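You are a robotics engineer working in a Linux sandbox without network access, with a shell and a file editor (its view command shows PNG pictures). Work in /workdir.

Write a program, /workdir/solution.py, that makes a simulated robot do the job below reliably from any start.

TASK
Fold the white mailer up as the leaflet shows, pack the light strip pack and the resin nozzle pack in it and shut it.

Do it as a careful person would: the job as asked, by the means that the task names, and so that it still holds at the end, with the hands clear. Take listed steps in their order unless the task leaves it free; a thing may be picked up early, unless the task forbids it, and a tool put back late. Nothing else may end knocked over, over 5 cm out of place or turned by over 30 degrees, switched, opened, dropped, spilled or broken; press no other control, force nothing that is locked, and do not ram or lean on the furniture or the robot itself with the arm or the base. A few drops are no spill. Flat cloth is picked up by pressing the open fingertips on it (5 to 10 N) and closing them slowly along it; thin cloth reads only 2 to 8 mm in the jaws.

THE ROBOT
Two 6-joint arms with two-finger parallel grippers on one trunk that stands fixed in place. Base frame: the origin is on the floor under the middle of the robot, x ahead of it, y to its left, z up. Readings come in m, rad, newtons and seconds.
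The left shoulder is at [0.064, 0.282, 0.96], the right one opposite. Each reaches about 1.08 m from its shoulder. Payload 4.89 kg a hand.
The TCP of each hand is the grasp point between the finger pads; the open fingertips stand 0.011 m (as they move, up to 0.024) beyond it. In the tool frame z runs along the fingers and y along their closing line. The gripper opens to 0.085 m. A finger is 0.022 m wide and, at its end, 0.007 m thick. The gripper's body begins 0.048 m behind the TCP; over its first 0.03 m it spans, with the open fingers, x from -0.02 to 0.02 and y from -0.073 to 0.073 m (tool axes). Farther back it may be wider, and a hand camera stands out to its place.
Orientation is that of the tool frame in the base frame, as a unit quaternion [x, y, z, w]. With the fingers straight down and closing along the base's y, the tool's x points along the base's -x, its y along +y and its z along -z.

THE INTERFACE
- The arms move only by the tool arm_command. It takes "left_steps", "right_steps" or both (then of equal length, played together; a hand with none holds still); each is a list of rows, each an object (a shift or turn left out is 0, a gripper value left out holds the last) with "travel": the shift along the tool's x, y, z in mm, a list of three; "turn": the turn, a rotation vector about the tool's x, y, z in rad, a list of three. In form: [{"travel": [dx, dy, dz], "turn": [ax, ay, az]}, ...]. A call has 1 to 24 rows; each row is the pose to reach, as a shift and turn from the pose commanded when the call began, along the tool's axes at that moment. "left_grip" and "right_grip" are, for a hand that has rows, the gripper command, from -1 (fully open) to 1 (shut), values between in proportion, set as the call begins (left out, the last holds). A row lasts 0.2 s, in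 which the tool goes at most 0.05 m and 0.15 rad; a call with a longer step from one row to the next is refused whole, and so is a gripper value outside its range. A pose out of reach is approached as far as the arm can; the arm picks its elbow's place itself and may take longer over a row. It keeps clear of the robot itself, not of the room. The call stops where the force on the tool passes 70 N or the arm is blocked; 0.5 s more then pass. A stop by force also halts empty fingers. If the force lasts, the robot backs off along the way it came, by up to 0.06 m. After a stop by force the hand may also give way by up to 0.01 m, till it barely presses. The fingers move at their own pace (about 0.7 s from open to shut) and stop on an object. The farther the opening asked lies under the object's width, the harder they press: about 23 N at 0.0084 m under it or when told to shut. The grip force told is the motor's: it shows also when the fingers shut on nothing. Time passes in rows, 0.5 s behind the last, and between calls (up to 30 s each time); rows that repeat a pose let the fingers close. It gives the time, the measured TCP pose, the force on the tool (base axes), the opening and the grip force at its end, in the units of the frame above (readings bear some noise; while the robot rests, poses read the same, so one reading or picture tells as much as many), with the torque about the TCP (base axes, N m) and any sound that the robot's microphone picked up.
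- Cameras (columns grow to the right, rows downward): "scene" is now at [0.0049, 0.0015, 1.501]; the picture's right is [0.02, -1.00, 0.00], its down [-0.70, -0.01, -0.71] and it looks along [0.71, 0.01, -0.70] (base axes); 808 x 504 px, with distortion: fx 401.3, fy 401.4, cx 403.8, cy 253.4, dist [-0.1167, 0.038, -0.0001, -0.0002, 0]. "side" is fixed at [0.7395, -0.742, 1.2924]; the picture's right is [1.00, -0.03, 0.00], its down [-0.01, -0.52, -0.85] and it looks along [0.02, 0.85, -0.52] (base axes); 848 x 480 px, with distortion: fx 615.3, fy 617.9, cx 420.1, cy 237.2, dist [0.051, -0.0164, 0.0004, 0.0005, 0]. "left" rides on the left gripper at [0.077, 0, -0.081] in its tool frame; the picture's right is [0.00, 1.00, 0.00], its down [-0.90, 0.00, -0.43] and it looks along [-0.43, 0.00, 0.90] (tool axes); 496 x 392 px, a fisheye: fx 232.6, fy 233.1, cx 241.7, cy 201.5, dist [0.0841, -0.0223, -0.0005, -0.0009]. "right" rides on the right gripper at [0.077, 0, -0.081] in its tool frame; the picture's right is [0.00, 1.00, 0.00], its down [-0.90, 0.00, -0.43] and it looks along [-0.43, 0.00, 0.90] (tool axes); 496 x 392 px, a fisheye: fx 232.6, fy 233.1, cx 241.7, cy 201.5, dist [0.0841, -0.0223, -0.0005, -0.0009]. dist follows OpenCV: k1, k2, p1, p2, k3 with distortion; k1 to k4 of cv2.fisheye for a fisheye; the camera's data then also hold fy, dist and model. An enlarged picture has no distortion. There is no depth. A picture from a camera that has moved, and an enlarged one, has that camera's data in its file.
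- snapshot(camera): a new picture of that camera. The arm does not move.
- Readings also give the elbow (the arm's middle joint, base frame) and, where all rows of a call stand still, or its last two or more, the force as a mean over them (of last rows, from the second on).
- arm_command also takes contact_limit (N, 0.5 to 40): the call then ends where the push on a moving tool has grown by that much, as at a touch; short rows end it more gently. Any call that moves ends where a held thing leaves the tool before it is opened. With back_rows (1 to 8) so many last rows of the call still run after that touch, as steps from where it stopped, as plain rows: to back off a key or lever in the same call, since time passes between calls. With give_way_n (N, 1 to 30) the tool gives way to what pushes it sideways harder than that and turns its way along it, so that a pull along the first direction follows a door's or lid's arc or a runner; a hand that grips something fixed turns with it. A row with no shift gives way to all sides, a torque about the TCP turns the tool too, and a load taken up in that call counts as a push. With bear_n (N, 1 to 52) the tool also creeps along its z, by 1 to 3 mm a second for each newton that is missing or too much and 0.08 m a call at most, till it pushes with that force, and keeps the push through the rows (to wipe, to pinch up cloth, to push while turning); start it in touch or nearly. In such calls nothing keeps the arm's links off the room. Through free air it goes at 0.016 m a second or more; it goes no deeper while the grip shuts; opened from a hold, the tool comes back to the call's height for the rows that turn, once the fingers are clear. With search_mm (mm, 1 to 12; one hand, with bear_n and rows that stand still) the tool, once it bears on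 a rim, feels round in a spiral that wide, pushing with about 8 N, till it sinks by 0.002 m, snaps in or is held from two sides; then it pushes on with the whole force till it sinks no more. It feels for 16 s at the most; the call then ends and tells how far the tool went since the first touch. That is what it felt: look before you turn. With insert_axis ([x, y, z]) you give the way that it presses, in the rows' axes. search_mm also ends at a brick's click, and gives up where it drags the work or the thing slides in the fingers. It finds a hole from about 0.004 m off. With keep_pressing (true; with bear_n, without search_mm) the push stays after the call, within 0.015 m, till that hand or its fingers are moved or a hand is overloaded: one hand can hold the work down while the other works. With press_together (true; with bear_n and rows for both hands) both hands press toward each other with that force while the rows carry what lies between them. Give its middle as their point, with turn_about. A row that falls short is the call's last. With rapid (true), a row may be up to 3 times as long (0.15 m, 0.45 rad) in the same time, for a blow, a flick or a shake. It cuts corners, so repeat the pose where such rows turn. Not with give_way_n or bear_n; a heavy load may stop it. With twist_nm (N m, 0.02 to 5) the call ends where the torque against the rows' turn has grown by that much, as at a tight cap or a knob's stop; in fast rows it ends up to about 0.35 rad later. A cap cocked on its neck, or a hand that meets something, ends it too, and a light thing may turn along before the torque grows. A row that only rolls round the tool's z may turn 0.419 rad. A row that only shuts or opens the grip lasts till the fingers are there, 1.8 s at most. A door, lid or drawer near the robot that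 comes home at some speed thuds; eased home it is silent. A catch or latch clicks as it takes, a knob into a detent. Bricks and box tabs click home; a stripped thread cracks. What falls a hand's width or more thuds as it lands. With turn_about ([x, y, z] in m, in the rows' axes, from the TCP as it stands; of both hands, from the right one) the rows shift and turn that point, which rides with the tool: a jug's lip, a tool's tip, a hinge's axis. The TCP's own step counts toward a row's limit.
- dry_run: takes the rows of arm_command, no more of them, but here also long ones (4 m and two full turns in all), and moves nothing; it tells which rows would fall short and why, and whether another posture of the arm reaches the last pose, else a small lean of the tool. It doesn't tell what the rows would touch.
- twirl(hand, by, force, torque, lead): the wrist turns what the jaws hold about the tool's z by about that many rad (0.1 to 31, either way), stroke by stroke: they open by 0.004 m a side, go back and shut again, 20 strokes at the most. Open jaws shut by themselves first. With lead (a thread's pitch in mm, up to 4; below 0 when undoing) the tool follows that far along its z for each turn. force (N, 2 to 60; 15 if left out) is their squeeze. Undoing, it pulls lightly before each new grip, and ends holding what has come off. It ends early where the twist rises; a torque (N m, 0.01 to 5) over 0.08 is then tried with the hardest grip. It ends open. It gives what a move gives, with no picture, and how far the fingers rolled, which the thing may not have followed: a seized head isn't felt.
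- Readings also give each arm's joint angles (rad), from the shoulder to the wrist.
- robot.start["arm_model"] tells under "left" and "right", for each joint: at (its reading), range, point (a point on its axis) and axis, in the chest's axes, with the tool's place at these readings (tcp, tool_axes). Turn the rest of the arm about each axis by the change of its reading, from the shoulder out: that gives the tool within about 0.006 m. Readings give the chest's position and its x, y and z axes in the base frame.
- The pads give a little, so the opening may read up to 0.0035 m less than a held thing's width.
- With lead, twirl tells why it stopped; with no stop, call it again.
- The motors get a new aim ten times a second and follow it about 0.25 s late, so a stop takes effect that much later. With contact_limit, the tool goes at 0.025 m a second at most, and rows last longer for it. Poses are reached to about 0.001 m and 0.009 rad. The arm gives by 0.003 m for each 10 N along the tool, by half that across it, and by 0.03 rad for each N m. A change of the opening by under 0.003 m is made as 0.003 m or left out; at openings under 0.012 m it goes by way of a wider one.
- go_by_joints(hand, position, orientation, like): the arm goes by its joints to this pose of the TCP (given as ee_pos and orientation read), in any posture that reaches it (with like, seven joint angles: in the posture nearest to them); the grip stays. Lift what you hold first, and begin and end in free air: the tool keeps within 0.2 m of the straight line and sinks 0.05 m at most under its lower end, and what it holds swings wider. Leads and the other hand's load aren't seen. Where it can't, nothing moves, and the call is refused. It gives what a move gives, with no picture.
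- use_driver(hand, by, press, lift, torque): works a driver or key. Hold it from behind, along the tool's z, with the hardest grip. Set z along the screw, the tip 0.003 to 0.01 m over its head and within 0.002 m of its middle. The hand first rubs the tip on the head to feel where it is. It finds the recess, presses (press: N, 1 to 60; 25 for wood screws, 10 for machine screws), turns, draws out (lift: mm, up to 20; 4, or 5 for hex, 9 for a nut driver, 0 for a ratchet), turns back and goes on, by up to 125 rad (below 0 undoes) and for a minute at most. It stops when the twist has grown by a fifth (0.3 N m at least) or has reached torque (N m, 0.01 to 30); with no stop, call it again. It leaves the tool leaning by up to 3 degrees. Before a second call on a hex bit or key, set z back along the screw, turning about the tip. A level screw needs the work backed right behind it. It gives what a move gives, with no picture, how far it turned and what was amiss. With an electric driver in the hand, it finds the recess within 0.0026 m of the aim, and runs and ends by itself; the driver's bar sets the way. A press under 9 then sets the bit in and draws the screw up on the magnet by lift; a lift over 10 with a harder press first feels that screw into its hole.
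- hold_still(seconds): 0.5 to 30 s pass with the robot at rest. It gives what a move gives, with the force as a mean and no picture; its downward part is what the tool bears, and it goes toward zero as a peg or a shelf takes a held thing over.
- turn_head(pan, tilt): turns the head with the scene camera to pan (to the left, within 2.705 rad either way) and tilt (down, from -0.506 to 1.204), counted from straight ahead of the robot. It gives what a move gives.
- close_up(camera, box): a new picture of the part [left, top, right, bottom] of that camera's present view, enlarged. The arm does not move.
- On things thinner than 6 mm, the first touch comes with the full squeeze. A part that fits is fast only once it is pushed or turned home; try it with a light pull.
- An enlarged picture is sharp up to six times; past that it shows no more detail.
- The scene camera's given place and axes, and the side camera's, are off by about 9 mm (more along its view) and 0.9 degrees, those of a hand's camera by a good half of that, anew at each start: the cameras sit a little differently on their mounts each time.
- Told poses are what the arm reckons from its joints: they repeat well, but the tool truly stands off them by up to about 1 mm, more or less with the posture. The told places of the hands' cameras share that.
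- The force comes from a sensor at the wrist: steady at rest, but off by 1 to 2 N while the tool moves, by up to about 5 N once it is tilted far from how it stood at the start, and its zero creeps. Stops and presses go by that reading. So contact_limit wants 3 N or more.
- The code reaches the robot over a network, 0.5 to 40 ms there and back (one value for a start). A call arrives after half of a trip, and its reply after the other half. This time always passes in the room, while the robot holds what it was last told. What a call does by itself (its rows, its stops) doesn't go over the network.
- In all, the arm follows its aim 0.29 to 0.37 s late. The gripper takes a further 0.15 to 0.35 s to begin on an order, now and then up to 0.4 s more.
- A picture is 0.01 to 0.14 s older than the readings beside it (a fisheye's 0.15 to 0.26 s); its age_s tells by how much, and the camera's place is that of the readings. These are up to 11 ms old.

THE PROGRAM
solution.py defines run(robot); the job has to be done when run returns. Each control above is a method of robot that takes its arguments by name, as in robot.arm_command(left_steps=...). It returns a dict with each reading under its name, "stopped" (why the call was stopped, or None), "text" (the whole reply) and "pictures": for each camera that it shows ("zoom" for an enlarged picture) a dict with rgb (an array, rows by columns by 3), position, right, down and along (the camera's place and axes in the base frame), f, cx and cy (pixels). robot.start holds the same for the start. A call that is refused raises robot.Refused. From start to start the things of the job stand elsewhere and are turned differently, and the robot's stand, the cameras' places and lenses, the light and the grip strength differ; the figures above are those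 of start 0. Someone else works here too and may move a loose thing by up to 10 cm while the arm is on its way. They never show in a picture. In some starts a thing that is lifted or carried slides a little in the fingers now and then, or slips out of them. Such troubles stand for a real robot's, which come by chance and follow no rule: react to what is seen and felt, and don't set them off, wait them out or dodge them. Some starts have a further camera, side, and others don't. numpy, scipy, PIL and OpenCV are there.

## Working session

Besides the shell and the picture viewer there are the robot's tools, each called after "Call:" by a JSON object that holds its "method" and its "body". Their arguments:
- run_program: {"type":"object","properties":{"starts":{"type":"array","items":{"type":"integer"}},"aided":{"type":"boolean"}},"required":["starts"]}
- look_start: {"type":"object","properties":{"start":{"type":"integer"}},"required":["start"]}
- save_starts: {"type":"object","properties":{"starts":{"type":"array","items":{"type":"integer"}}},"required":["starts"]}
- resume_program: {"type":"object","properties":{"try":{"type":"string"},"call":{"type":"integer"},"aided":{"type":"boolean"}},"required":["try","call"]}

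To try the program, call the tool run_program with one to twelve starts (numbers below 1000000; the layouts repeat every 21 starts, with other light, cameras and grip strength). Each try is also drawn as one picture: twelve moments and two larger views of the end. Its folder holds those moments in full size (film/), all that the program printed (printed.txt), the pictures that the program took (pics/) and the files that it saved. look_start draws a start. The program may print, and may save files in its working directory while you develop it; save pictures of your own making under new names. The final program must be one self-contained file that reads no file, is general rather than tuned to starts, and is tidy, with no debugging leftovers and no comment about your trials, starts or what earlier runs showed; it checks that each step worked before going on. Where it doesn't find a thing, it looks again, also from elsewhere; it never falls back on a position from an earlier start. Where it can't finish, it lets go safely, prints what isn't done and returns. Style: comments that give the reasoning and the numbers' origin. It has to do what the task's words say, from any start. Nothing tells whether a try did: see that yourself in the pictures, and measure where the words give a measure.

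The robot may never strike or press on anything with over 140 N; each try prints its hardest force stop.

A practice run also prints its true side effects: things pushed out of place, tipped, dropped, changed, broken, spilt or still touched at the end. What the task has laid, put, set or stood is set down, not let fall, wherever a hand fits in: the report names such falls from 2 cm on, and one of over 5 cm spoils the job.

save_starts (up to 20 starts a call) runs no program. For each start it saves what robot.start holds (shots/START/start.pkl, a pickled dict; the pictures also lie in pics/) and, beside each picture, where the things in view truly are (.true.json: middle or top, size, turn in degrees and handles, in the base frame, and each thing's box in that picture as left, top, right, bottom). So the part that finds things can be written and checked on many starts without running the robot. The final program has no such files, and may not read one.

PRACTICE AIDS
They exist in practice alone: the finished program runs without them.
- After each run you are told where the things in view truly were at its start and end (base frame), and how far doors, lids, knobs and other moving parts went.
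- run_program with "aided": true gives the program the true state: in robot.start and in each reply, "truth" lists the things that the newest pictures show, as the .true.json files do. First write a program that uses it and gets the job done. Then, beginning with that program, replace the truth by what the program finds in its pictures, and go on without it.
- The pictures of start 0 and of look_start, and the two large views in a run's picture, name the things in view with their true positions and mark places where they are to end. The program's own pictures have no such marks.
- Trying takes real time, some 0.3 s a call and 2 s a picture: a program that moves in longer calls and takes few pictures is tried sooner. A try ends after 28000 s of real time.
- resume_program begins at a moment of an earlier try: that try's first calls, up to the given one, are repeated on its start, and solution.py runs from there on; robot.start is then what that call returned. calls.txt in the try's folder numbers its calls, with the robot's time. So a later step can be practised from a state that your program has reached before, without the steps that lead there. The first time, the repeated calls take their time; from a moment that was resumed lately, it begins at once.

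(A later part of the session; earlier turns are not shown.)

```bash
cd /workdir && cat src/b_vision*
```

```text
# ------------------------------------------------------------------------------------------------
# The mailer's shape: measured on enlarged pictures of the flat blank, scaled by its known size.
# u runs to the right, v from the base's middle toward the lid; creases lie in the card's mid-plane.

def panel_table():
    """Each panel's parent, a point on its crease, the crease's axis and its outline when flat."""
    def both_halves(half):
        return half + [(-u, v) for u, v in reversed(half)]

    panels = {
        "base": (None, 54 * V, -U, both_halves([(88.2, -54), (88.2, 54)])),
        "front": ("base", -54 * V, -U, both_halves([(84.8, -113.2), (84.8, -54)])),
        "back": ("base", 54 * V, U, both_halves([(84.8, 54), (84.8, 113.2)])),
        "lid": ("back", 113.2 * V, U, both_halves([(77.1, 113.2), (77.1, 217.5)])),
        "tuck": ("lid", 217.5 * V, U, both_halves([(72.2, 217.5), (72.2, 250), (66.3, 264.4), (52, 270.3)])),
    }
    ear = [(84.8, 57.2), (130.3, 57.3), (134.2, 61.3), (134.2, 94.7), (109.3, 109), (84.8, 111.6)]
    wing = [(77.1, 114.5), (88.7, 118), (100.6, 125.8), (114.5, 141.6), (126.5, 160), (126.5, 193.2), (77.1, 210.3)]
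    for side, hand in HAND.items():
        for name, parent, outline in (
                ("front ear", "front", [(u, -v) for u, v in ear]), ("back ear", "back", ear), ("wing", "lid", wing),
                ("wall", "base", [(88.2, -54), (93, -55.4), (147.1, -55.4), (147.1, 55.4), (93, 55.4), (88.2, 54)]),
                ("top", f"{hand} wall", [(147.1, -51.5), (154.1, -51.5), (154.1, 51.5), (147.1, 51.5)]),
                ("inner", f"{hand} top", [(154.1, -51.5), (210.1, -48.2), (210.1, 48.2), (154.1, 51.5)])):
            panels[f"{hand} {name}"] = (parent, side * outline[0][0] * U, -side * V,
                                        [(side * u, v) for u, v in outline])
    return panels


def sides_of(outline):
    """Start, end and outward normal of each side of a convex outline."""
    start = np.array(outline, float)
    end = np.roll(start, -1, axis=0)
    normal = (end - start) @ [[0, -1], [1, 0]]
    normal *= (np.sign(((start - start.mean(0)) * normal).sum(1)) / np.linalg.norm(normal, axis=1))[:, None]
    return start, end, normal


PANELS = panel_table()
SIDES = [sides_of(panel[3]) for panel in PANELS.values()]


def within(index, points):
    start, _, normal = SIDES[index]
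    return (points[:, :2] @ normal.T < (start * normal).sum(1)).all(1)


def edge_table():
    """Points 4 mm apart along all outlines: panel, place, outward normal and whether the card is cut there."""
    outlines = [(index, 1, sides) for index, sides in enumerate(SIDES)]
    for u in (-81.2, 81.2):
        for v in (-28, 28):
            slot = [(u - 2.25, v - 11.3), (u + 2.25, v - 11.3), (u + 2.25, v + 11.3), (u - 2.25, v + 11.3)]
            outlines.append((0, -1, sides_of(slot)))
    rows = []
    for index, sense, sides in outlines:
        for start, end, normal in zip(*sides):
            count = max(1, int(np.linalg.norm(end - start) / 4))
            rows += [(index, sense, *(start + (end - start) * (k + 0.5) / count), 0, *(sense * normal), 0)
                     for k in range(count)]
    rows = np.array(rows)
    point, outward, slot = rows[:, 2:5], rows[:, 5:8], rows[:, 1] < 0
    crease = np.any([within(index, point + outward) for index in range(len(SIDES))], axis=0)
    return rows[:, 0].astype(int), point, outward, slot | ~crease, slot


EDGE_PANEL, EDGE_POINT, EDGE_OUTWARD, EDGE_CUT, EDGE_SLOT = edge_table()


def carried_by(crease):
    """Which edge points move when this crease is folded."""
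    names = [crease]
    for name, panel in PANELS.items():
        if panel[0] in names:
            names.append(name)
    return np.isin(EDGE_PANEL, [list(PANELS).index(name) for name in names])


class Mailer:
    """The mailer as it stands: the frame of its base, and the degrees by which each crease is folded."""

    def __init__(self, frame, angles):
        placed = {None: (frame.axes, frame.point(Z * CARD / 2))}
        for name, (parent, pivot, axis, _) in PANELS.items():
            axes, origin = placed[parent]
            fold = turn(axis, angles.get(name, 0))
            placed[name] = axes @ fold, origin + axes @ (pivot - fold @ pivot)
        self.axes, self.origins = (np.array([placed[name][k] for name in PANELS]) for k in (0, 1))

    def outlines(self):
        return [origin + sides[0] @ axes[:, :2].T for origin, axes, sides in zip(self.origins, self.axes, SIDES)]

    def edge_points(self, face):
        """The edge points on the inner (face = 1) or outer (-1) face of the card."""
        flat = EDGE_POINT + np.outer(face, Z) * CARD / 2
        return self.origins[EDGE_PANEL] + np.einsum("nij,nj->ni", self.axes[EDGE_PANEL], flat)

    def first_hit(self, eye, points):
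        """How far the sight line through each point runs till it meets card, as a share of the way there."""
        nearest = np.full(len(points), np.inf)
        for index, (origin, axes) in enumerate(zip(self.origins, self.axes)):
            start, way = (eye - origin) @ axes, (points - eye) @ axes
            share = -start[2] / (way[:, 2] + 1e-9)
            # A point that lies buried in this panel is hidden as well.
            share[(np.abs(start[2] + way[:, 2]) < 1) & within(index, start + way)] = 0.998
            nearest = np.where(within(index, start + share[:, None] * way), np.minimum(nearest, share), nearest)
        return nearest

    def edges(self, camera):
        """Where the picture has to step from white card to something darker, and in which direction.

        That is so against the background, and also against other card where the brown cut shows.
        """
        normal = self.axes[EDGE_PANEL, :, 2]
        outward = np.einsum("nij,nj->ni", self.axes[EDGE_PANEL], EDGE_OUTWARD)
        sight = camera.position - self.edge_points(0 * EDGE_PANEL)
        sight /= np.linalg.norm(sight, axis=1)[:, None]
        face = np.sign((normal * sight).sum(1))
        points = self.edge_points(face)
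        cut_shows = EDGE_CUT & ((outward * sight).sum(1) > 0.3)
        along = np.cross(normal, outward)
        across = np.cross(along, sight)
        across *= np.sign((across * (outward - normal * (face * cut_shows)[:, None])).sum(1))[:, None]
        end_on = np.linalg.norm(across, axis=1) < 0.3
        in_view = self.first_hit(camera.position, points) > 0.999
        against_room = np.isinf(self.first_hit(camera.position, points + 3 * across))
        pixels = camera.project(points)
        tangent = camera.project(points + along) - pixels
        step = tangent @ [[0, -1], [1, 0]] / np.linalg.norm(tangent, axis=1)[:, None]
        step *= np.sign(((camera.project(points + across) - pixels) * step).sum(1))[:, None]
        shown = in_view & ~end_on & (cut_shows | against_room | EDGE_SLOT) & camera.shows(pixels)
        return shown, face, pixels, step


# ------------------------------------------------------------------------------------------------
# Seeing

class Camera:
    """A picture and its camera. `error` corrects the mount: three turns (degrees), three shifts (mm)."""

    def __init__(self, picture, error):
        self.picture = picture
        axes = np.column_stack([picture["right"], picture["down"], picture["along"]])
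        self.position = 1000 * np.array(picture["position"]) + axes @ error[3:]
        self.axes = axes @ Rotation.from_rotvec(np.radians(error[:3])).as_matrix()

    def project(self, points):
        x, y, z = np.moveaxis((points - self.position) @ self.axes, -1, 0)
        picture, k = self.picture, self.picture.get("dist", np.zeros(4))
        radius = np.hypot(x, y) + 1e-9
        if picture.get("model") == "fisheye":
            angle = np.arctan2(radius, z)
            scale = angle * np.polyval([k[3], k[2], k[1], k[0], 1], angle ** 2) / radius
        else:
            z = np.maximum(z, 1)
            scale = np.polyval([k[1], k[0], 1], (radius / z) ** 2) / z
        return np.stack([picture["cx"] + picture["f"] * x * scale,
                         picture["cy"] + picture.get("fy", picture["f"]) * y * scale], axis=-1)

    def shows(self, pixels):
        inside = ((pixels > 5) & (pixels < np.array(self.picture["rgb"].shape[1::-1]) - 6)).all(-1)
        if "hands" in self.picture:
            inside &= sample(self.picture["hands"], np.atleast_3d(pixels.T).T).reshape(inside.shape) == 0
        return inside

    def whiteness(self, pixels):
        """The weakest colour channel: high on white card, low on the table and on all that is coloured."""
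        if "white" not in self.picture:
            self.picture["white"] = cv2.GaussianBlur(self.picture["rgb"].min(2).astype("f4"), (0, 0), 0.6)
        return sample(self.picture["white"], pixels)

    def drop_to(self, height, points):
        """Where the sight lines through these points meet a level plane."""
        way = points - self.position
        return self.position + way * ((height - self.position[2]) / way[..., 2:])


def sample(image, pixels):
    return cv2.remap(image, pixels.astype("f4"), None, cv2.INTER_LINEAR, borderMode=cv2.BORDER_REPLICATE)


def paint_block(camera, image, pose, x, y, z, colour):
    """Paints over what a block hides that spans these ranges of a tool's axes."""
    corners = np.array([(a, b, c) for a in x for b in y for c in z])
    hull = cv2.convexHull(camera.project(pose[0] + corners @ pose[1].T).clip(-3000, 3000).astype("i4"))
    cv2.fillConvexPoly(image, hull, colour)


def plan_grid(low, high, height, cell):
    x, y = np.meshgrid(np.arange(low[0], high[0], cell), np.arange(low[1], high[1], cell), indexing="ij")
    return np.stack([x, y, np.full(x.shape, height)], axis=-1)


def find_steps(camera, pixels, step, reach):
    """The offset (pixels) of the best step from bright to dark across each edge, and its strength (0 to 1)."""
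    offsets = np.arange(-reach - 1.5, reach + 1.6, 0.5)
    line = pixels[:, None] + offsets[:, None] * step[:, None]
    # Averaging along the edge evens out the flutes that show in the cut.
    profile = sum(camera.whiteness(line + k * step[:, None, ::-1] * [1, -1]) for k in (-1.5, 0, 1.5)) / 3
    fall = profile[:, :-4] - profile[:, 4:]
    offsets = offsets[2:-2]
    best = 1 + (fall * (1 - 0.4 * (offsets / offsets[-1]) ** 2))[:, 1:-1].argmax(1)
    before, peak, after = (fall[np.arange(len(fall)), best + k] for k in (-1, 0, 1))
    offset = offsets[best] + np.clip(0.25 * (after - before) / np.maximum(2 * peak - before - after, 1e-3), -0.5, 0.5)
    white = np.percentile(camera.picture["white"], 97)
    return offset, np.clip(peak / (0.12 * white) - 0.5, 0, 1)


def agreement(camera, mailer, part=True, reach=2):
    """How many of the expected edges are in the picture, and how many were expected."""
    shown, _, pixels, step = mailer.edges(camera)
    shown &= part
    return (find_steps(camera, pixels[shown], step[shown], reach)[1].sum(), shown.sum()) if shown.any() else (0, 0)


def fit(scenes, start, spread, reaches):
    """Adjusts parameters till the edges fit. `scenes` turns them into (camera, mailer) pairs.

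    `spread` is how far each may be off at the outset; the search narrows through `reaches` (pixels).
    """
    start, spread = np.array(start, float), np.array(spread, float)
    shift = np.zeros(len(start))
    for reach in reaches:
        slopes, misses, strengths = [], [], []
        nudged = [scenes(start + spread * (shift + 0.01 * row)) for row in np.eye(len(start))]
        for k, (camera, mailer) in enumerate(scenes(start + spread * shift)):
            shown, face, pixels, step = mailer.edges(camera)
            if shown.any():
                offset, strength = find_steps(camera, pixels[shown], step[shown], reach)
                moved = np.array([pairs[k][0].project(pairs[k][1].edge_points(face)) for pairs in nudged]) - pixels
                slopes.append((moved * step).sum(-1).T[shown] / 0.01)
                misses.append(offset)
                strengths.append(strength)
        if not slopes:
            break
        slope, miss, strength = map(np.concatenate, (slopes, misses, strengths))
        change = np.zeros(len(start))
        for scale in np.geomspace(reach, max(0.6, reach / 6), 6):
            # Fingers and shadows make false edges: what does not agree with the rest loses its weight.
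            weighted = slope.T * strength / (1 + ((miss - slope @ change) / scale) ** 2) ** 2 / scale ** 2
            change = np.linalg.solve(weighted @ slope + np.eye(len(start)), weighted @ miss - shift)
        shift += change
    return start + spread * shift


def search_mailer(camera, near, angles, radius, yaws, cell=3):
    """Tries the mailer's silhouette at all places within `radius` of a frame, at each yaw."""
    half = 150
    corner = near.origin[:2] - radius - half * cell
    grid = plan_grid(corner, 2 * near.origin[:2] - corner, near.origin[2], cell)
    pixels = camera.project(grid)
    plan = camera.whiteness(pixels)
    plan[~camera.shows(pixels)] = np.median(plan)
    best = -np.inf, near
    for yaw in yaws:
        shape = np.zeros((2 * half, 2 * half), "u1")
        for outline in Mailer(Frame(near.origin, yaw), angles).outlines():
            cells = (camera.drop_to(near.origin[2], outline) - near.origin)[:, 1::-1] / cell + half
            cv2.fillConvexPoly(shape, np.round(cells).astype("i4"), 1)
        outside = cv2.dilate(shape, np.ones((13, 13), "u1")) - shape
        inside = shape - cv2.erode(shape, np.ones((13, 13), "u1"))
        contrast = cv2.matchTemplate(plan, (inside / inside.sum() - outside / outside.sum()).astype("f4"), cv2.TM_CCORR)
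        if contrast.max() > best[0]:
            row, column = np.unravel_index(contrast.argmax(), contrast.shape)
            best = contrast.max(), Frame(grid[row + half, column + half], yaw)
    return best[1]


def spot_blank(camera, height):
    """The place in the head's view that looks most like the flat blank."""
    centre = camera.drop_to(height, camera.position + camera.axes[:, 2])
    return search_mailer(camera, Frame(centre, 0), {}, 420, range(0, 360, 5))


def first_fit(picture, near, error):
    """Fits the flat blank's place together with the head camera's mount, which alone scales it by up to 3 %.

    Returns the share of the edges that fit, the place and the mount's error.
    """
    def scene(x):
        return Camera(picture, x[3:]), Mailer(Frame([*x[:2], near.origin[2]], x[2]), {})

    x = fit(lambda x: [scene(x)], [*near.origin[:2], near.yaw, *error], [25, 25, 4] + [0.9] * 3 + [12] * 3,
            (24, 20, 14, 8, 5, 3, 2))
    found, expected = agreement(*scene(x))
    return found / max(expected, 60), Frame([*x[:2], near.origin[2]], x[2]), x[3:]


def table_grey(camera, blank):
    """The table's colour in this camera, taken 15 mm outside the flat blank's edges."""
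    points = blank.edge_points(0 * EDGE_PANEL) + 15 * EDGE_OUTWARD @ blank.axes[0].T
    pixels = camera.project(points)
    bare = np.isinf(blank.first_hit(camera.position, points)) & camera.shows(pixels)
    return np.median(sample(camera.picture["rgb"], pixels[None, bare])[0], axis=0) + 1.0


def table_turn(camera, centre):
    """The degrees by which the table about this point is turned in the base frame.

    Its edges and the mat's all run the same way: summed along that way, the steps in the picture stand
    out most. The white leaflets stand askew, and are left out.
    """
    grid = plan_grid((-350, -500), (500, 500), 0, 3)
    white = camera.picture["rgb"].min(2)
    white = cv2.dilate((white > 0.8 * np.percentile(white, 99)).astype("u1"), np.ones((7, 7), "u1"))

    def score(yaw):
        pixels = camera.project(Frame(centre, yaw).point(grid))
        light, seen = np.log(camera.whiteness(pixels) + 10), camera.shows(pixels) & (sample(white, pixels) == 0)
        return ((np.clip(light[2:] - light[:-2], -0.15, 0.15) * (seen[2:] & seen[:-2])).sum(1) ** 2).sum()

    rough = max(np.degrees(np.arctan2(centre[1], centre[0])) + np.arange(-35, 35), key=score)
    return max(rough + np.arange(-1, 1, 0.1), key=score)


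class Table(Frame):
    """The room to work in: the table's front and right edges, the mat's edge and the leaflet's foot.

    They are given in the base frame turned square to the table: x across its front edge, y along it.
    """

    def __init__(self, head, hand, box):
        def plan_view(camera):
            """What this camera sees of the grid beside the blank, and in which colours against the table's."""
            covered = np.zeros(camera.picture["rgb"].shape[:2], "u1")
            for outline in blank.outlines():
                cv2.fillConvexPoly(covered, np.round(camera.project(outline)).astype("i4"), 1)
            pixels = camera.project(self.point(grid))
            seen = camera.shows(pixels) & (sample(cv2.dilate(covered, np.ones((9, 9), "u1")), pixels) == 0)
            colours = cv2.GaussianBlur(sample(camera.picture["rgb"], pixels).astype("f4") + 1, (5, 1), 0)
            return seen, *np.moveaxis(np.log(colours / table_grey(camera, blank)), 2, 0)

        super().__init__(box.origin * Z, table_turn(head, box.origin))
        blank, near = Mailer(box, {}), self.local(box.origin)
        grid = plan_grid(near[:2] - [330, 750], near[:2] + 450, 0, 1.5)
        x, y, self.left = grid[:, 0, 0], grid[0, :, 1], grid[0, -1, 1]

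        # An upper arm may hide the purple mat's edge from the head, but not from the hand.
        for camera in (hand, head):
            seen, red, green, blue = plan_view(camera)
            purple = (seen & (blue - green > 0.25) & (red > green) & (blue > -0.7)).sum(0) > 60
            self.left = y[purple].min(initial=self.left)
        band = (y < self.left - 15) & (y > self.left - 500)

        # The top is lighter than the table's front face: coming toward the robot, that is the first long step.
        plain = seen & (np.abs(blue - red) < 0.3)
        light = (red + green + blue) / 3
        step = np.clip(light[4:] - light[:-4], 0, 0.4) * (plain[4:] & plain[:-4])
        votes = step[:, band].mean(1) * (x[2:-2] < near[0] + 60)
        if votes.max() < 0.04:
            raise Trouble("the table's front edge is not in view")
        last = np.flatnonzero(votes > 0.6 * votes.max())[-1]
        self.front = x[max(last - 5, 0) + votes[max(last - 5, 0):last + 1].argmax() + 2]

        # To the right of the blank, the table ends at the first change of tint that runs along all of it.
        tint = (blue - red)[np.abs(x - self.front - 180) < 160]
        votes = np.abs(np.median(tint[:, 8:] - tint[:, :-8], axis=0)) * (y[4:-4] < near[1] - 260)
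        self.right = y[np.flatnonzero(votes >= min(0.07, votes.max()))[-1] + 2]

        white = (seen & (light > 0.45))[:, band].mean(1) > 0.22
        self.back = x[white & (x > self.front + 300)].min(initial=x[-1])
        self.corners = self.point(list(product((self.front, self.back), (self.left, self.right), [0])))

    def place(self, x, y, swing=0):
        """A frame on the table whose v axis points away from the front edge, or `swing` degrees left of that."""
        return Frame(self.point((x, y, 0)), self.yaw - 90 + swing)

    def inside(self, points):
        """How far these points lie inside the free part of the table's top."""
        x, y, _ = np.atleast_2d(self.local(points)).T
        return np.min([x - self.front, self.back - x, y - self.right, self.left - y])

    def headroom(self, balls):
        """How far an arm's balls keep from the table, the leaflets, what stands to the right, and the robot's stand."""
        x, y, z = np.moveaxis(self.local(balls), -1, 0)
        # A counter, 135 mm higher than the table, begins 185 mm to its right; bottles stand well back on it.
        gaps = [np.maximum(self.front - x, z), np.maximum(self.back - x, z - 300) - 10,
                np.maximum(y - self.right + 185, z - 135) - 45, np.maximum(y - self.right + 270, z - 330) - 10,
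                np.maximum(balls[..., 0] - 160, balls[..., 2] - 800)]
        return (np.min(gaps, axis=0) - LINKS).min()


# The packs are cartons of 84 x 48 x 17 mm.
PACK = np.array([(u, v, z) for u in (-24, 24) for v in (-42, 42) for z in (0, 17)], float)
PACK_RIM = np.array([(u, v, 0) for u in (-24, 24) for v in (-42, 0, 42)], float)
PACKS = ("light strip pack", "resin nozzle pack")
# The range of hue (degrees) and the least saturation: blue print, orange print and yellow cloth.
COLOURS = {"light strip pack": (200, 232, 0.28), "resin nozzle pack": (10, 34, 0.36), "duster": (38, 62, 0.4)}


def coloured(camera, name, grey):
    """Which pixels have this thing's colour, once the light's cast is taken out with the table's grey."""
    balanced = cv2.GaussianBlur(camera.picture["rgb"] * (grey.mean() / grey), (0, 0), 0.7).astype("f4")
    hue, saturation, value = cv2.split(cv2.cvtColor(balanced, cv2.COLOR_RGB2HSV))
    low, high, least = COLOURS[name]
    return ((hue > low) & (hue < high) & (saturation > least) & (value > 0.3 * grey.mean())).astype("u1")


def find_packs(camera, name, grey, height):
    """Frames (v along the pack) that fit patches of the pack's colour, each with its misfit in mm."""
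    mm_per_pixel = 0.9 * (height - camera.position[2]) / camera.axes[2, 2] / camera.picture["f"]
    # The white label splits the colour in two; 22 mm of closing joins the halves.
    join = np.ones((int(22 / mm_per_pixel) | 1,) * 2, "u1")
    colour = cv2.morphologyEx(coloured(camera, name, grey), cv2.MORPH_OPEN, np.ones((3, 3), "u1"))
    count, labels = cv2.connectedComponents(cv2.morphologyEx(colour, cv2.MORPH_CLOSE, join))
    directions = np.column_stack(cos_sin(np.arange(0, 360, 7.5)))
    found = []
    for label in range(1, count):
        pixels = np.argwhere(labels == label)[:, ::-1]
        if not 1200 < len(pixels) * mm_per_pixel ** 2 < 9000:
            continue
        extent = (pixels @ directions.T).max(0) + 0.5

        def misfit(place):
            corners = camera.project(Frame([*place[:2], height], place[2]).point(PACK))
            return ((corners @ directions.T).max(0) - extent) * mm_per_pixel

        picture = camera.picture
        sight = camera.axes @ np.r_[pixels.mean(0) - [picture["cx"], picture["cy"]], picture["f"]]
        middle = camera.drop_to(height + 8, camera.position + sight)
        best = min((least_squares(misfit, [*middle[:2], yaw], loss="soft_l1") for yaw in (0, 45, 90, 135)),
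                   key=lambda result: result.cost)
        found.append((np.sqrt(np.mean(best.fun ** 2)), Frame([*best.x[:2], height], best.x[2])))
    return sorted(found, key=lambda pair: pair[0])


class Eyes:
    """Takes the pictures, and keeps what is known of how the cameras sit on their mounts."""

    def __init__(self, hands):
        self.hands = hands
        self.errors = {name: np.zeros(6) for name in ("scene", *HAND.values())}
        self.greys = {}
        self.wide = None

    def shot(self, name):
        picture = self.hands.robot.snapshot(camera=name)["pictures"][name]
        picture["rgb"] = np.array(picture["rgb"], order="C")
        if name != "scene":
            return Camera(picture, self.errors[name])
        self.wide = picture
        return self.past_arms(picture)

    def zoom(self, points):
        """An enlarged scene picture of these points."""
        pixels = Camera(self.wide, self.errors["scene"]).project(points)
        size = np.array(self.wide["rgb"].shape[1::-1])
        # 14 pixels of margin are 35 mm on the table; enlarging past six times shows nothing more.
        half = size / 2 * np.clip(((np.ptp(pixels, axis=0) + 28) / size).max(), 1 / 6, 1)
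        middle = np.clip((pixels.min(0) + pixels.max(0)) / 2, half, size - half)
        box = [int(edge) for edge in np.r_[middle - half, middle + half]]
        return self.past_arms(self.hands.robot.close_up(camera="scene", box=box)["pictures"]["zoom"])

    def past_arms(self, picture):
        """The scene camera with this picture, and the parts of it marked that the arms hide."""
        camera = Camera(picture, self.errors["scene"])
        picture["hands"] = np.zeros(picture["rgb"].shape[:2], "u1")
        circle = np.column_stack(cos_sin(np.arange(0, 360, 30)))
        for side in HAND:
            pose, span = self.hands.pose(side), self.hands.opening(side) / 2 + 13
            # Fingers, linkage, body and hand camera are taken as blocks.
            for x, y, z in (((-12, 12), span, (24, -20)), ((-22, 22), 70, (-20, -100)),
                            ((-55, 42), 42, (-90, -190)), ((60, 100), 16, (-80, -118))):
                paint_block(camera, picture["hands"], pose, x, (-y, y), z, 255)
            for centre, radius in zip(arm_shape(side, [pose]).links[0], LINKS + 10):
                # A ball hides what its outline, seen from the camera, encloses.
                sight = unit(centre - camera.position)
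                across = unit(np.cross(sight, Z))
                ring = centre + radius * circle @ [across, np.cross(sight, across)]
                if sight @ camera.axes[:, 2] > 0.55:
                    cv2.fillConvexPoly(picture["hands"], camera.project(ring).astype("i4"), 255)
        return camera


def track(camera, box, folds, creases):
    """Fits the mailer's place and folds, beginning with the last ones. `creases` may have moved far.

    Returns the share of the expected edges that the picture bears out, the place and the folds.
    """
    def refine(box, folds, names, spread, reaches):
        def state(x):
            return Frame([*x[:2], box.origin[2]], x[2]), {**folds, **dict(zip(names, x[3:]))}

        start = [*box.origin[:2], box.yaw, *(folds[name] for name in names)]
        return state(fit(lambda x: [(camera, Mailer(*state(x)))], start, spread + [1.5] * len(names), reaches))

    box, folds = refine(box, folds, [], [6, 6, 3], (16, 12, 8, 4))
    for crease in creases:
        def score(angle):
            found, expected = agreement(camera, Mailer(box, {**folds, crease: angle}), carried_by(crease), 3)
            # Without clear evidence, as behind a hand, the crease stays where it was expected.
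            return found - 0.4 * expected - np.interp(abs(angle - folds[crease]), (0, 10, 25, 170), (0, 0.3, 5, 8))

        folds = {**folds, crease: max(np.arange(-40, 131, 2.0), key=score)}
    box, folds = refine(box, folds, list(folds), [2, 2, 1], (8, 6, 4, 3, 2))
    found, expected = agreement(camera, Mailer(box, folds))
    return found / max(expected, 60), box, folds
```

```bash
cd /workdir && cat src/a_core.py
```

```text
"""Folds the white mailer as its leaflet shows, packs the two cartons in it and shuts it.

A hinged model of the mailer is fitted to the edges in the pictures. That gives its place and the angle
of each crease, so every fold is measured after it is made. The card is too thin to be picked off the
table: the blank is slid to the table's edge, where a finger gets under it. From then on one hand holds
it down while the other takes a panel round its crease, far enough past upright to allow for the spring.

Lengths are in mm, angles in degrees and forces in newtons. A pose is a pair: the TCP and the tool's axes.
"""
import re
from collections import namedtuple
from contextlib import suppress
from functools import partial
from itertools import product

import cv2
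import numpy as np
from scipy.optimize import least_squares
from scipy.spatial import cKDTree
from scipy.spatial.transform import Rotation

U, V, Z = np.eye(3)
RIGHT, LEFT = 1, -1
HAND = {RIGHT: "right", LEFT: "left"}
CARD = 2.8


class Trouble(Exception):
    """A step did not work, and has to be begun anew."""


class Impasse(Trouble):
    """A trouble that trying again would only make worse."""


def unit(v):
    return np.asarray(v, float) / (np.linalg.norm(v) + 1e-12)


def turn(axis, degrees):
    return Rotation.from_rotvec(unit(axis) * np.radians(degrees)).as_matrix()


def rotvec(matrix):
    return Rotation.from_matrix(matrix).as_rotvec()


def cos_sin(degrees):
    return np.cos(np.radians(degrees)), np.sin(np.radians(degrees))


def wrap(degrees, period=360):
    return (degrees + period / 2) % period - period / 2


def shifted(pose, shift):
    return pose[0] + shift, pose[1]


def between(a, b, t):
    """The pose a fraction t of the way from pose a to pose b."""
    swing = Rotation.from_rotvec(rotvec(a[1].T @ b[1]) * t).as_matrix()
    return a[0] + (b[0] - a[0]) * t, a[1] @ swing


class Frame:
    """A frame lying on the table: origin in base mm, yaw of its u axis in degrees."""

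    def __init__(self, origin, yaw):
        self.origin = np.array(origin, float)
        self.yaw = yaw
        self.axes = turn(Z, yaw)

    def point(self, local):
        return self.origin + np.asarray(local, float) @ self.axes.T

    def local(self, point):
        return (np.asarray(point, float) - self.origin) @ self.axes

    def near(self, other, mm, degrees):
        return np.linalg.norm((self.origin - other.origin)[:2]) < mm and abs(wrap(self.yaw - other.yaw)) < degrees

    def pose(self, local, side):
        """Poses are written for the right hand; the left hand gets their mirror image."""
        mirror = np.diag([side, 1, 1])
        return self.point(mirror @ local[0]), self.axes @ mirror @ local[1] @ np.diag([1, side, 1])

    def local_pose(self, pose, side):
        mirror = np.diag([side, 1, 1])
        return mirror @ self.local(pose[0]), mirror @ self.axes.T @ pose[1] @ np.diag([1, side, 1])


def attitude(out=0, back=0, spin=0):
    """Tool axes. At zero the fingers point down and close along u, the camera faces the robot.

    The hand spins about the vertical (camera outward), then leans back (+v) and outward (+u).
    """
    return turn(V, out) @ turn(U, -back) @ turn(Z, spin) @ np.column_stack([-V, -U, -Z])


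def tip_depth(opening):
    """How far the fingertips stand beyond the TCP; they swing on 57.5 mm links."""
    return np.sqrt(57.5 ** 2 - (opening / 2 - 5.6) ** 2) - 33.2


def tips_at(point, axes, opening=0, across=0):
    """The pose that puts the fingertips' middle (or a point `across` from it) at `point`."""
    return np.asarray(point, float) - axes @ [0, across, tip_depth(opening)], axes


def fingertip(opening):
    """Corners of the pad and its backing, measured from the middle between the fingertips.

    Shut, both fingers count as one; open, only the inboard finger does the work.
    """
    half = np.array([(i * x, opening / 2 + y, z) for i in (1, -1)
                     for x, y, z in ((11, 0, 0), (11, 6.5, 0), (7.5, 10, -6), (7.5, 12.5, -10))])
    return half if opening else np.vstack([half, half * [1, -1, 1]])


def fingertip_at(pose, opening=0):
    """Where those corners are with the hand in this pose."""
    point, axes = pose
    return point + (fingertip(opening) + tip_depth(opening) * Z) @ axes.T


def touching(point, push, axes, opening=0):
    """The pose in which the fingertip, pushing along `push`, meets the card at `point`.

    `point` lies in the card's mid-plane. The leading corners are averaged softly, so that
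    the pose does not jump where one corner takes over from another.
    """
    corners = fingertip(opening) @ axes.T
    lead = corners @ push
    weights = np.exp((lead - lead.max()) / 2)
    contact = weights @ corners / weights.sum()
    return tips_at(point - contact - push * (lead.max() - contact @ push + CARD / 2), axes, opening)


# The arms' measures are those of the robot's arm model; the links' radii are taken from its pictures.
SHOULDER = {RIGHT: np.array([60, -420, 960]), LEFT: np.array([60, 420, 960])}
UPPER_ARM, FOREARM = 423.5, 392
LINKS = np.repeat([48, 62, 42, 42, 42, 42], 8)
# dry_run tells how far the robot keeps its wrists, palms, hand cameras and fingers (TOOL) from
# its shoulders' mounts, its shoulders and its upper arms (ROOT).
TOOL, ROOT = np.repeat([42, 37, 20, 56], [8, 8, 1, 1]), np.repeat([120, 90, 73], [4, 4, 8])

# An arm in a row of poses: the middles of balls of the radii above, the mm of stretch that it has
# left, and how far (in about the same measure) it is from its other limits.
Arm = namedtuple("Arm", "links tool root stretch limits")


def from_shoulder(side, point):
    return (point - SHOULDER[side]) * [1, 1, 0]


def bearing(side, point):
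    return np.degrees(np.arctan2(*from_shoulder(side, point)[1::-1]))


def gap(a, radii_a, b, radii_b):
    """The least room between two sets of balls, in each pose."""
    return (np.linalg.norm(a[:, :, None] - b[:, None], axis=-1) - radii_a[:, None] - radii_b).min((1, 2))


def arm_shape(side, poses):
    """The arm, elbow up, for each of these poses of its hand."""
    point, axes = map(np.array, zip(*poses))
    wrist = point - 242 * axes[..., 2]
    x, y, _ = (wrist - SHOULDER[side]).T
    # The arm's plane passes 127 mm outside the wrist, whose middle link is square to the hand and 100 mm long.
    pan = np.arctan2(y, x) - side * np.arcsin(np.minimum(127 / np.hypot(x, y), 1))
    ahead = np.column_stack([np.cos(pan), np.sin(pan), 0 * pan])
    inward = side * np.cross(Z, ahead)
    link = side * np.cross(axes[..., 2], inward)
    squareness = np.linalg.norm(link, axis=1)
    link /= squareness[:, None] + 1e-9
    bend = wrist - 100 * link
    end = bend - 127 * inward
    span = end - SHOULDER[side]
    stretch = np.linalg.norm(span, axis=1)
    lift = np.arctan2(span[:, 2], (span * ahead).sum(1)) + np.arccos(
        np.clip((UPPER_ARM ** 2 + stretch ** 2 - FOREARM ** 2) / (2 * UPPER_ARM * stretch), -1, 1))
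    elbow = SHOULDER[side] + UPPER_ARM * (np.cos(lift)[:, None] * ahead + np.sin(lift)[:, None] * Z)
    links = ((SHOULDER[side] + 138 * inward, elbow + 138 * inward), (elbow, elbow + 155 * inward),
             (elbow, end), (end - 45 * inward, bend), (bend - 50 * link, wrist),
             (wrist - 50 * axes[..., 2], point - 90 * axes[..., 2]))
    balls = np.concatenate([np.linspace(a, b, 8, axis=1) for a, b in links], axis=1)
    camera, fingers = (point[:, None] + (axes @ place)[:, None] for place in ([80, 0, -95], [0, 0, -30]))
    tool = np.concatenate([balls[:, 24:32], balls[:, 40:], camera, fingers], axis=1)
    shoulder = SHOULDER[side] + 0 * inward
    root = np.concatenate([np.linspace(shoulder, b, 4, axis=1) for b in (shoulder - 150 * Z, balls[:, 0])]
                          + [balls[:, :8]], axis=1)
    roll = np.degrees(np.arccos(np.clip(-(link * axes[..., 0]).sum(1), -1, 1)))
    forearm_pitch, link_pitch = (np.degrees(np.arctan2(way[:, 2], (way * ahead).sum(1))) for way in (end - elbow, link))
    # The ranges of the elbow and of the wrist's first and last joint, its dead point, and its meeting the own arm.
    limits = (stretch - 135, 3 * (165 - np.abs(wrap(link_pitch - forearm_pitch - 14))), 3 * (172 - roll),
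              300 * (squareness - 0.15), np.hypot(x, y) - 140, gap(tool, TOOL, root, ROOT))
    return Arm(balls, tool, root, UPPER_ARM + FOREARM - 6 - stretch, np.min(limits, axis=0))


def between_arms(a, b):
    return min(gap(a.links, LINKS, b.links, LINKS).min(), gap(a.tool, TOOL, b.root, ROOT).min(),
               gap(b.tool, TOOL, a.root, ROOT).min())


def within_reach(side, pose):
    """A pose in free air, drawn toward the shoulder as far as it lies out of reach."""
    lacking = max(-arm_shape(side, [pose]).stretch[0], 0)
    return pose[0] - 1.2 * lacking * unit(from_shoulder(side, pose[0])), pose[1]


class Hands:
    """Moves both hands through poses given in the base frame (mm)."""

    def __init__(self, robot):
        self.robot = robot
        self.reply = robot.start
        self.clicks = 0
        self.carrying = False
        self.last_options = {side: {} for side in HAND}
        self.aim = {side: self.pose(side) for side in HAND}

    def read(self, side, name):
        return self.reply[f"{HAND[side]}_{name}"]

    def pose(self, side):
        return (np.array(self.read(side, "ee_pos")) * 1000,
                Rotation.from_quat(self.read(side, "orientation")).as_matrix())

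    def opening(self, side):
        return self.read(side, "grip_width") * 1000

    def force(self, side):
        return np.array(self.reply.get(f"{HAND[side]}_mean force", self.read(side, "ft_force")))

    def wait(self, seconds):
        self.reply = self.robot.hold_still(seconds=seconds)

    def call(self, rows, openings, options):
        """One arm_command. Returns why it stopped, or None."""
        arguments = dict(options)
        for side, poses in rows.items():
            origin, axes = self.aim[side]
            # While a hand bears down, the robot finds the height by itself.
            free = [1, 1, "bear_n" not in options]
            arguments[f"{HAND[side]}_steps"] = [
                {"travel": (axes.T @ ((p - origin) * free)).tolist(), "turn": rotvec(axes.T @ r).tolist()}
                for p, r in poses]
            if side in openings:
                arguments[f"{HAND[side]}_grip"] = float(np.clip(1 - openings[side] / 42.5, -1, 1))
        try:
            self.reply = self.robot.arm_command(**arguments)
        except self.robot.Refused as refusal:
            raise Trouble(f"a move was refused ({refusal})") from refusal
        self.clicks += len(re.findall("click", "".join(re.findall("heard:.*", self.reply["text"]))))
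        why = self.reply["stopped"] or ("out of reach" if "out of reach" in self.reply["text"] else None)
        for side, poses in rows.items():
            self.last_options[side] = options
            if why and "row's line" in why:
                row = int(re.search(r"row (\d+)", why).group(1))
                *before, b = ([self.aim[side]] + poses)[:row + 1]
                a = next((pose for pose in reversed(before) if (pose[0] != b[0]).any()), b)
                way = b[0] - a[0]
                along = (self.pose(side)[0] - a[0]) @ way / max(way @ way, 1e-9)
                self.aim[side] = a[0] + along * way, between(a, b, np.clip(along, 0, 1))[1]
            elif why:
                self.aim[side] = self.pose(side)
            elif "bear_n" in options:
                self.aim[side] = np.r_[poses[-1][0][:2], self.pose(side)[0][2]], poses[-1][1]
            else:
                self.aim[side] = poses[-1]
        return why

    def move(self, ways, openings=None, step=40, still=0, tries=6, **options):
        """Runs the hands through their waypoints together. True if a contact_limit ended it."""
        rows = {side: [] for side in ways}
        last = {side: self.aim[side] for side in ways}
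        for i in range(max(map(len, ways.values()), default=0)):
            goal = {side: way[min(i, len(way) - 1)] for side, way in ways.items()}
            count = 1 + int(max(max(np.linalg.norm(goal[side][0] - last[side][0]) / step,
                                    np.linalg.norm(rotvec(last[side][1].T @ goal[side][1])) / 0.13)
                                for side in ways))
            for side in ways:
                rows[side] += [between(last[side], goal[side], (k + 1) / count) for k in range(count)]
            last = goal
        rows = {side: poses + poses[-1:] * still for side, poses in rows.items()}
        while any(rows.values()):
            why = self.call({side: poses[:24] for side, poses in rows.items()}, openings or {}, options)
            done = 24
            if why and "as much as was asked" in why:
                return True
            if why and "left the tool" in why and not self.carrying and tries:
                # Card that was only pressed on is reported in this way, too. The stop ends a holding hand's push.
                for side, last in self.last_options.items():
                    if side not in rows and HAND[side] in why and last.get("keep_pressing"):
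                        self.aim[side] = self.pose(side)
                        self.call({side: [self.aim[side]] * 8}, {}, last)
                done = int(re.search(r"row (\d+)", why).group(1))
                rest = {side: poses[done - 1:] for side, poses in rows.items()}
                return self.move(rest, openings, step + 1, 0, tries - 1, **options)
            if why:
                raise Trouble(f"a hand was stopped ({why})")
            rows = {side: poses[done:] for side, poses in rows.items()}
        return False
```

```bash
cd /workdir && sed -n 1,330p src/c_bench.py
```

```text
# ------------------------------------------------------------------------------------------------
# Looking, holding and shifting

# The usual height of a work table serves till the cameras have measured this one.
TABLE_HEIGHT = 730
# No point of the flat blank lies farther than 230 mm from this one.
BLANK_MIDDLE = np.array([0, 46, 0])
# With the base's middle this far inside the table's edge, fingers get under the front wall and both flaps.
EDGE = 22

# Where a hand keeps the card still: the point between its fingertips, its axes and its opening.
Hold = namedtuple("Hold", "point axes opening")
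# One hand goes through poses while the other keeps a hold, or is free (None).
Stage = namedtuple("Stage", "side poses hold")
BASE_HOLD = Hold((32, 24, CARD), attitude(), 60)


def held(hold, above=0):
    return tips_at(np.add(hold.point, above * Z), hold.axes, hold.opening)


class Bench:
    """What is known of the scene, and the plain moves. These are given in the mailer's frame,
    with u counting toward the side of the hand that moves."""

    def __init__(self, robot):
        self.hands = Hands(robot)
        self.eyes = Eyes(self.hands)
        camera = self.eyes.shot("scene")
        self.box = spot_blank(camera, TABLE_HEIGHT)
        self.turn = table_turn(camera, self.box.origin)
        # The hand that is nearer the table's right part leads: it measures, carries the packs and shuts the lid.
        self.lead = LEFT if self.turn > 18 else RIGHT
        self.folds = dict.fromkeys(list(PANELS)[1:], 0.0)
        self.unsure = set()
        self.table = None
        self.felt_height = None
        self.loose = {}
        self.surveyed = None

    # ---- moving

    def go(self, side, *poses, opening=None, **options):
        way = [within_reach(side, self.box.pose(pose, side)) if pose[0][2] > 90 else self.box.pose(pose, side)
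               for pose in poses] or [self.hands.aim[side]]
        return self.hands.move({side: way}, None if opening is None else {side: opening}, **options)

    def here(self, side, shift=(0, 0, 0)):
        return shifted(self.box.local_pose(self.hands.aim[side], side), shift)

    def short_of(self, side, pose):
        return np.linalg.norm(self.box.local_pose(self.hands.pose(side), side)[0] - pose[0])

    def facing(self, side, place):
        """A frame on the table at this place (base frame) whose v axis points away from the hand's shoulder."""
        return Frame([*place[:2], self.box.origin[2]], bearing(side, place) - 90)

    def over(self, side, place, height):
        """The pose with the fingertips this high over a place on the table (base frame)."""
        pose = self.facing(side, place).pose(tips_at(height * Z, attitude(back=-15), 40), side)
        return self.box.local_pose(pose, side)

    def bear(self, side, force, *poses, **options):
        down = self.hands.aim[side][1].T @ -Z
        self.go(side, *poses, bear_n=force, insert_axis=down.tolist(), **options)

    def across(self, side, start, end):
        """The way from one pose in free air to another, in a bow about the shoulder."""
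        start, end = self.box.pose(start, side), self.box.pose(end, side)
        yaws = np.linspace(bearing(side, start[0]), bearing(side, end[0]), 5)
        frames = [Frame(SHOULDER[side], yaw - 90) for yaw in yaws]
        start, end = frames[0].local_pose(start, side), frames[-1].local_pose(end, side)
        middle = between(start, end, 0.5)
        if np.linalg.norm(rotvec(start[1].T @ end[1])) > np.radians(110):
            # The wrist cannot turn through its back: a wide turn goes by way of the camera facing the shoulder.
            middle = middle[0], attitude(back=-15)
        way = between(start, middle, 0.5), middle, between(middle, end, 0.5), end
        return [self.box.local_pose(frame.pose(pose, side), side) for frame, pose in zip(frames[1:], way)]

    def travel(self, side, pose, opening, height=200):
        """Up, across and down again."""
        start, end = ((np.r_[point[:2], max(point[2], height)], axes) for point, axes in (self.here(side), pose))
        if self.here(side)[0][2] < height - 1:
            self.go(side, start)
        self.go(side, *self.across(side, start, end), pose, opening=opening, still=1)
        # Rows count from the last aim, which drifts by a millimetre with each long call. At rest it is read anew.
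        self.hands.aim[side] = self.hands.pose(side)

    def open_jaws(self, side, opening):
        """Opens a hand that was under load, and takes where it then stands as its aim."""
        self.go(side, opening=opening, still=4)
        self.hands.aim[side] = self.hands.pose(side)

    def park(self, *sides):
        """Beside the work and out of the scene camera's view, above all that stands on the table."""
        ways = {}
        for side in sides:
            # Where the robot stands turned, the arm nearer the table has to swing that much farther aside.
            aside = 16 + max(-side * self.turn, 0)
            frame = Frame(SHOULDER[side], self.turn - 90 - side * aside)
            place = self.box.local_pose(frame.pose((np.array([0, 450, 30]), attitude()), side), side)
            if np.linalg.norm(place[0] - self.here(side)[0]) > 2:
                ways[side] = [self.box.pose(pose, side) for pose in self.across(side, self.here(side), place)]
        self.hands.move(ways)

    def press(self, side, force, depth=18):
        if not self.go(side, self.here(side, (0, 0, -depth)), step=3, contact_limit=6):
            raise Trouble("the holding hand found nothing to press on")
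        self.bear(side, force, still=8, keep_pressing=True)
        self.touched(self.hands.pose(side), self.hands.opening(side))  #dev

    def approach(self, side, pose, opening, height):
        """Goes to a pose just short of the mailer, and sees to it that the mailer is still there."""
        self.travel(side, pose, opening, height)
        self.check_place()

    def feel_to(self, side, pose, limit):
        """A last stretch through what should be free air; it ends at a push of `limit` newtons."""
        if self.go(side, pose, step=5, contact_limit=limit):
            raise Trouble("something is in the hand's way")

    def hold(self, side, hold, force, height=150):
        """Presses the card on the table with both fingertips, and keeps pressing."""
        self.approach(side, held(hold, max(75 - hold.point[2], 25)), hold.opening, height)
        self.feel_to(side, held(hold, 10), 12)
        self.press(side, force, depth=22)
        self.check_place()

    def press_base(self, side, force):
        """The lid's weight may have tipped the base up: the fingers bring it down along an arc about the crease."""
        arc = [held(BASE_HOLD._replace(point=(32, 65 - 42 * c, 3 + 42 * s))) for c, s in map(cos_sin, (60, 45, 30, 12))]
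        self.travel(side, shifted(arc[0], 40 * Z), BASE_HOLD.opening, height=220)
        self.go(side, *arc, step=6)
        self.press(side, force)
        self.check_place("back", mm=20)

    def pinch(self, side, name):
        self.go(side, opening=0, still=5)
        if self.hands.opening(side) < 1.5:
            raise Trouble(f"the {name} is not in the jaws")

    def let_go(self, side, *shifts):
        """Lifts a hand that has pressed. Its aim lay below where it stood, so it is read anew in free air."""
        self.go(side, self.here(side, (0, 0, 35)), step=10, still=1)
        self.hands.aim[side] = self.hands.pose(side)
        if shifts:
            self.go(side, *[self.here(side, shift) for shift in shifts])

    def withdraw(self):
        """From wherever they are, the hands put down what they hold, let go and back out along their fingers."""
        hands = self.hands
        hands.aim = {side: hands.pose(side) for side in HAND}
        if self.has_pack():
            with suppress(Trouble):
                (u, v, _), axes = self.here(self.lead)
                if not self.flat() and np.hypot(u, v) < 170:
                    # From over the box, the pack goes back to the table beside it.
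                    self.carry(*[(np.array(point), axes) for point in ((u, v, 110), (235, v, 110), (235, v, 55))])
                self.set_down()
        hands.carrying = False
        # The hand that holds the card down goes last, or the other would push the mailer away.
        for side in sorted(HAND, key=lambda side: hands.force(side)[2]):
            with suppress(Trouble):
                self.open_jaws(side, min(hands.opening(side) + 16, 85))
                point, axes = self.here(side)
                if point[2] < 240:
                    point = point - 70 * axes[:, 2]
                    self.go(side, (point, axes), (np.r_[point[:2], max(point[2], 200)], axes), step=20)
        with suppress(Trouble):
            self.park(*HAND)
            hands.wait(0.5)
        hands.aim = {side: hands.pose(side) for side in HAND}

    # ---- looking

    def look(self, *creases):
        """Finds the mailer anew, and the angles of the creases named and of those bent since the last look."""
        creases = [crease for crease in self.folds if crease in creases or crease in self.unsure]
        # Taken end for end, the flat blank still fits 70 % of its edges; a wrong place of the box fits 40 %.
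        enough = 0.8 if self.flat() else 0.68
        box, results = self.box, []
        for reach, swing in ((0, 0), (150, 45), (200, 180)):
            if reach:
                yaws = self.box.yaw + np.arange(-swing, swing, 5)
                box = search_mailer(self.eyes.shot("scene"), self.box, self.folds, reach, yaws)
            camera = self.eyes.zoom(np.vstack(Mailer(box, self.folds).outlines()))
            if not reach and agreement(camera, Mailer(box, self.folds))[1] < 60:
                # An elbow is in the way. The hands go on by feel, and the next look makes up for this one.
                note('  hidden #%d' % self.hands.robot.n, agreement(camera, Mailer(box, self.folds)), truth_text(self, box))  #dev
                return
            results.append(track(camera, box, self.folds, creases))
            if results[-1][0] < 0.8 and 5 < self.folds["back"] < 50:
                # Half creased, the blank may have tipped over on its lid, with the base in the air.
                results.append(track(camera, box, {**self.folds, "base": self.folds["back"]}, creases))
            # With its lid down the box looks much the same from behind, so a half turn needs clear evidence.
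            share, found, folds = max(results, key=lambda it: it[0] - 0.1 * (abs(wrap(it[1].yaw - self.box.yaw)) > 135))
            self.seen(camera, creases, found, folds, share)  #dev
            if share > enough:
                break
        # A weaker fit counts only as the best of all three searches.
        if share < enough - 0.18:
            raise Trouble("the mailer is not to be seen")
        self.box, self.folds, self.unsure = found, {crease: folds[crease] for crease in self.folds}, set()

    def survey(self):
        """A look with both hands out of the way, unless the last one was such a look and nothing has moved since."""
        self.park(*HAND)
        if self.surveyed is not self.hands.reply:
            self.look()
            self.surveyed = self.hands.reply

    def check_place(self, *creases, mm=10):
        """Looks, and gives up the present move if the mailer is not where that move was planned for."""
        before = self.box
        self.look(*creases)
        if not self.box.near(before, mm, mm / 2):
            raise Trouble("the mailer has been moved")

    def expect(self, folds):
        """Notes where creases should come to rest. The next look measures them."""
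        self.folds.update(folds)
        self.unsure.update(folds)

    def flat(self):
        return self.folds["front"] < 20 and self.folds["back"] < 8

    def find_blank(self):
        """A first, rough place for the blank: where the head looks, or beside it."""
        pan, tilt = self.hands.reply["head pan, tilt"]
        for aside in (0, 0.4, -0.4):
            if aside:
                self.hands.robot.turn_head(pan=pan + aside, tilt=tilt)
            box = spot_blank(self.eyes.shot("scene"), TABLE_HEIGHT)
            picture = self.eyes.zoom(np.vstack(Mailer(box, {}).outlines())).picture
            share, box, error = first_fit(picture, box, self.eyes.errors["scene"])
            if share > 0.78:
                self.box, self.eyes.errors["scene"] = box, error
                return
        raise Trouble("the flat mailer is not to be seen")

    def calibrate(self):
        """Fits the blank's place and both cameras' mounts to three views of the hand's camera and one of the head's.

        The hand's views lie far apart and are turned against each other, so that an error of
        its mount shows as a disagreement between them, not as a shift of the blank. Returns the last of them.
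        """
        side, name = self.lead, HAND[self.lead]
        over = self.facing(side, self.box.point(BLANK_MIDDLE))
        first = self.eyes.zoom(np.vstack(Mailer(self.box, {}).outlines()))
        pictures = []
        for place, axes in (((100, -50, 170), attitude(out=15, back=-15, spin=80)),
                            ((-70, -50, 180), attitude(back=-15, spin=-80)), ((0, -90, 170), attitude(back=-15))):
            self.travel(side, self.box.local_pose(over.pose((np.array(place), axes), side), side), 85, 0)
            self.go(side, still=1)
            pictures.append(self.eyes.shot(name).picture)
        self.park(side)
        self.look()
        share, before, _ = track(first, self.box, {}, [])
        if share < 0.6 or not self.box.near(before, 3, 1):
            raise Trouble("the mailer has been moved")
        rough = search_mailer(Camera(pictures[-1], self.eyes.errors[name]), self.box, {}, 45,
                              self.box.yaw + np.arange(-4, 5, 2), cell=2)
        # The cameras alone tell the table's height to 4 mm, a touch to 1 mm.
        rough.origin[2], doubt = (self.felt_height, 0.3) if self.felt_height else (rough.origin[2], 15)
        scene_error = self.eyes.errors["scene"] + np.r_[0, 0, 0, (rough.origin - self.box.origin) @ first.axes]

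        def scenes(x):
            cameras = [Camera(picture, x[4:10]) for picture in pictures] + [Camera(first.picture, x[10:])]
            return list(product(cameras, [Mailer(Frame(x[:3], x[3]), {})]))

        spread = [10, 10, doubt, 3] + [0.5] * 3 + [4] * 3 + [0.9] * 3 + [12] * 3
        x = fit(scenes, np.r_[rough.origin, rough.yaw, self.eyes.errors[name], scene_error], spread,
                (14, 14, 8, 5, 3, 2, 2))
        self.calibrated(pictures, first, x, scenes)  #dev
        if any(found < 0.5 * expected for found, expected in (agreement(*pair) for pair in scenes(x))):
            raise Trouble("the cameras do not agree on the blank's place")
        self.box = Frame(x[:3], x[3])
        self.eyes.errors.update({name: x[4:10], "scene": x[10:]})
        if not self.eyes.greys:
            self.eyes.greys = {name: table_grey(*scenes(x)[2]), "scene": table_grey(*scenes(x)[3])}
        return scenes(x)[2][0]

    # ---- choosing where to work

    def arm_room(self, frame, stages):
        """The least room (mm) that the arms have in these stages of work, with the mailer in this frame."""
        room = []
        for side, poses, hold in stages:
            arms = [arm_shape(side, [frame.pose(pose, side) for pose in poses])]
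            if hold:
                arms.append(arm_shape(-side, [frame.pose(held(hold, 20), -side)]))
                room.append(between_arms(*arms))
            room += [min(self.table.headroom(arm.links), *arm.stretch, *arm.limits) for arm in arms]
        return min(room)

    def station(self, ways, skew=None, carried=()):
        """Shifts the mailer till there is room for one of these ways (lists of stages), and tells for which.

        With `skew`, it has to lie at the table's edge, square to within so many degrees.
        The table has to be under its middle, under each hold and under the points `carried`.
        """
        table = self.table

        def rooms(frame):
            off_mat = table.left - 4 - table.local(frame.point(lying))[:, 1].max()
            for way in ways:
                pressed = [np.multiply(hold.point, (-side, 1, 0)) for side, _, hold in way if hold]
                room = min(off_mat, 5 * (table.inside(frame.point([-7 * V, *pressed, *carried])) - 10))
                yield room if room < 0 else min(room, self.arm_room(frame, way))

        def best_place():
            """Of the places with 20 mm of room, the squarest and nearest to edge and mat; else the roomiest."""
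            aheads, swings = ([0], [0]) if skew else (range(0, 101, 20), range(-75, 76, 15))
            grid = product(aheads, range(-135, 400, 15), swings)
            best = 0, None
            for ahead, aside, swing in sorted(grid, key=lambda row: np.abs(row) @ (0.5, 1, 4)):
                frame = table.place(table.front + EDGE + ahead, table.left - 238 - aside, swing)
                best = max(best, (max(rooms(frame)), frame), key=lambda pair: pair[0])
                if best[0] > 20:
                    break
            if best[1] is None:
                raise Trouble("there is no place on the table where both arms can do this")
            note('  goal', (table.local(best[1].origin) - [table.front, table.left, 0])[:2], round(best[1].yaw - table.yaw + 90), np.array(list(rooms(best[1]))))  #dev
            return best[1]

        goal = None
        for _ in range(12):
            planned = self.box
```

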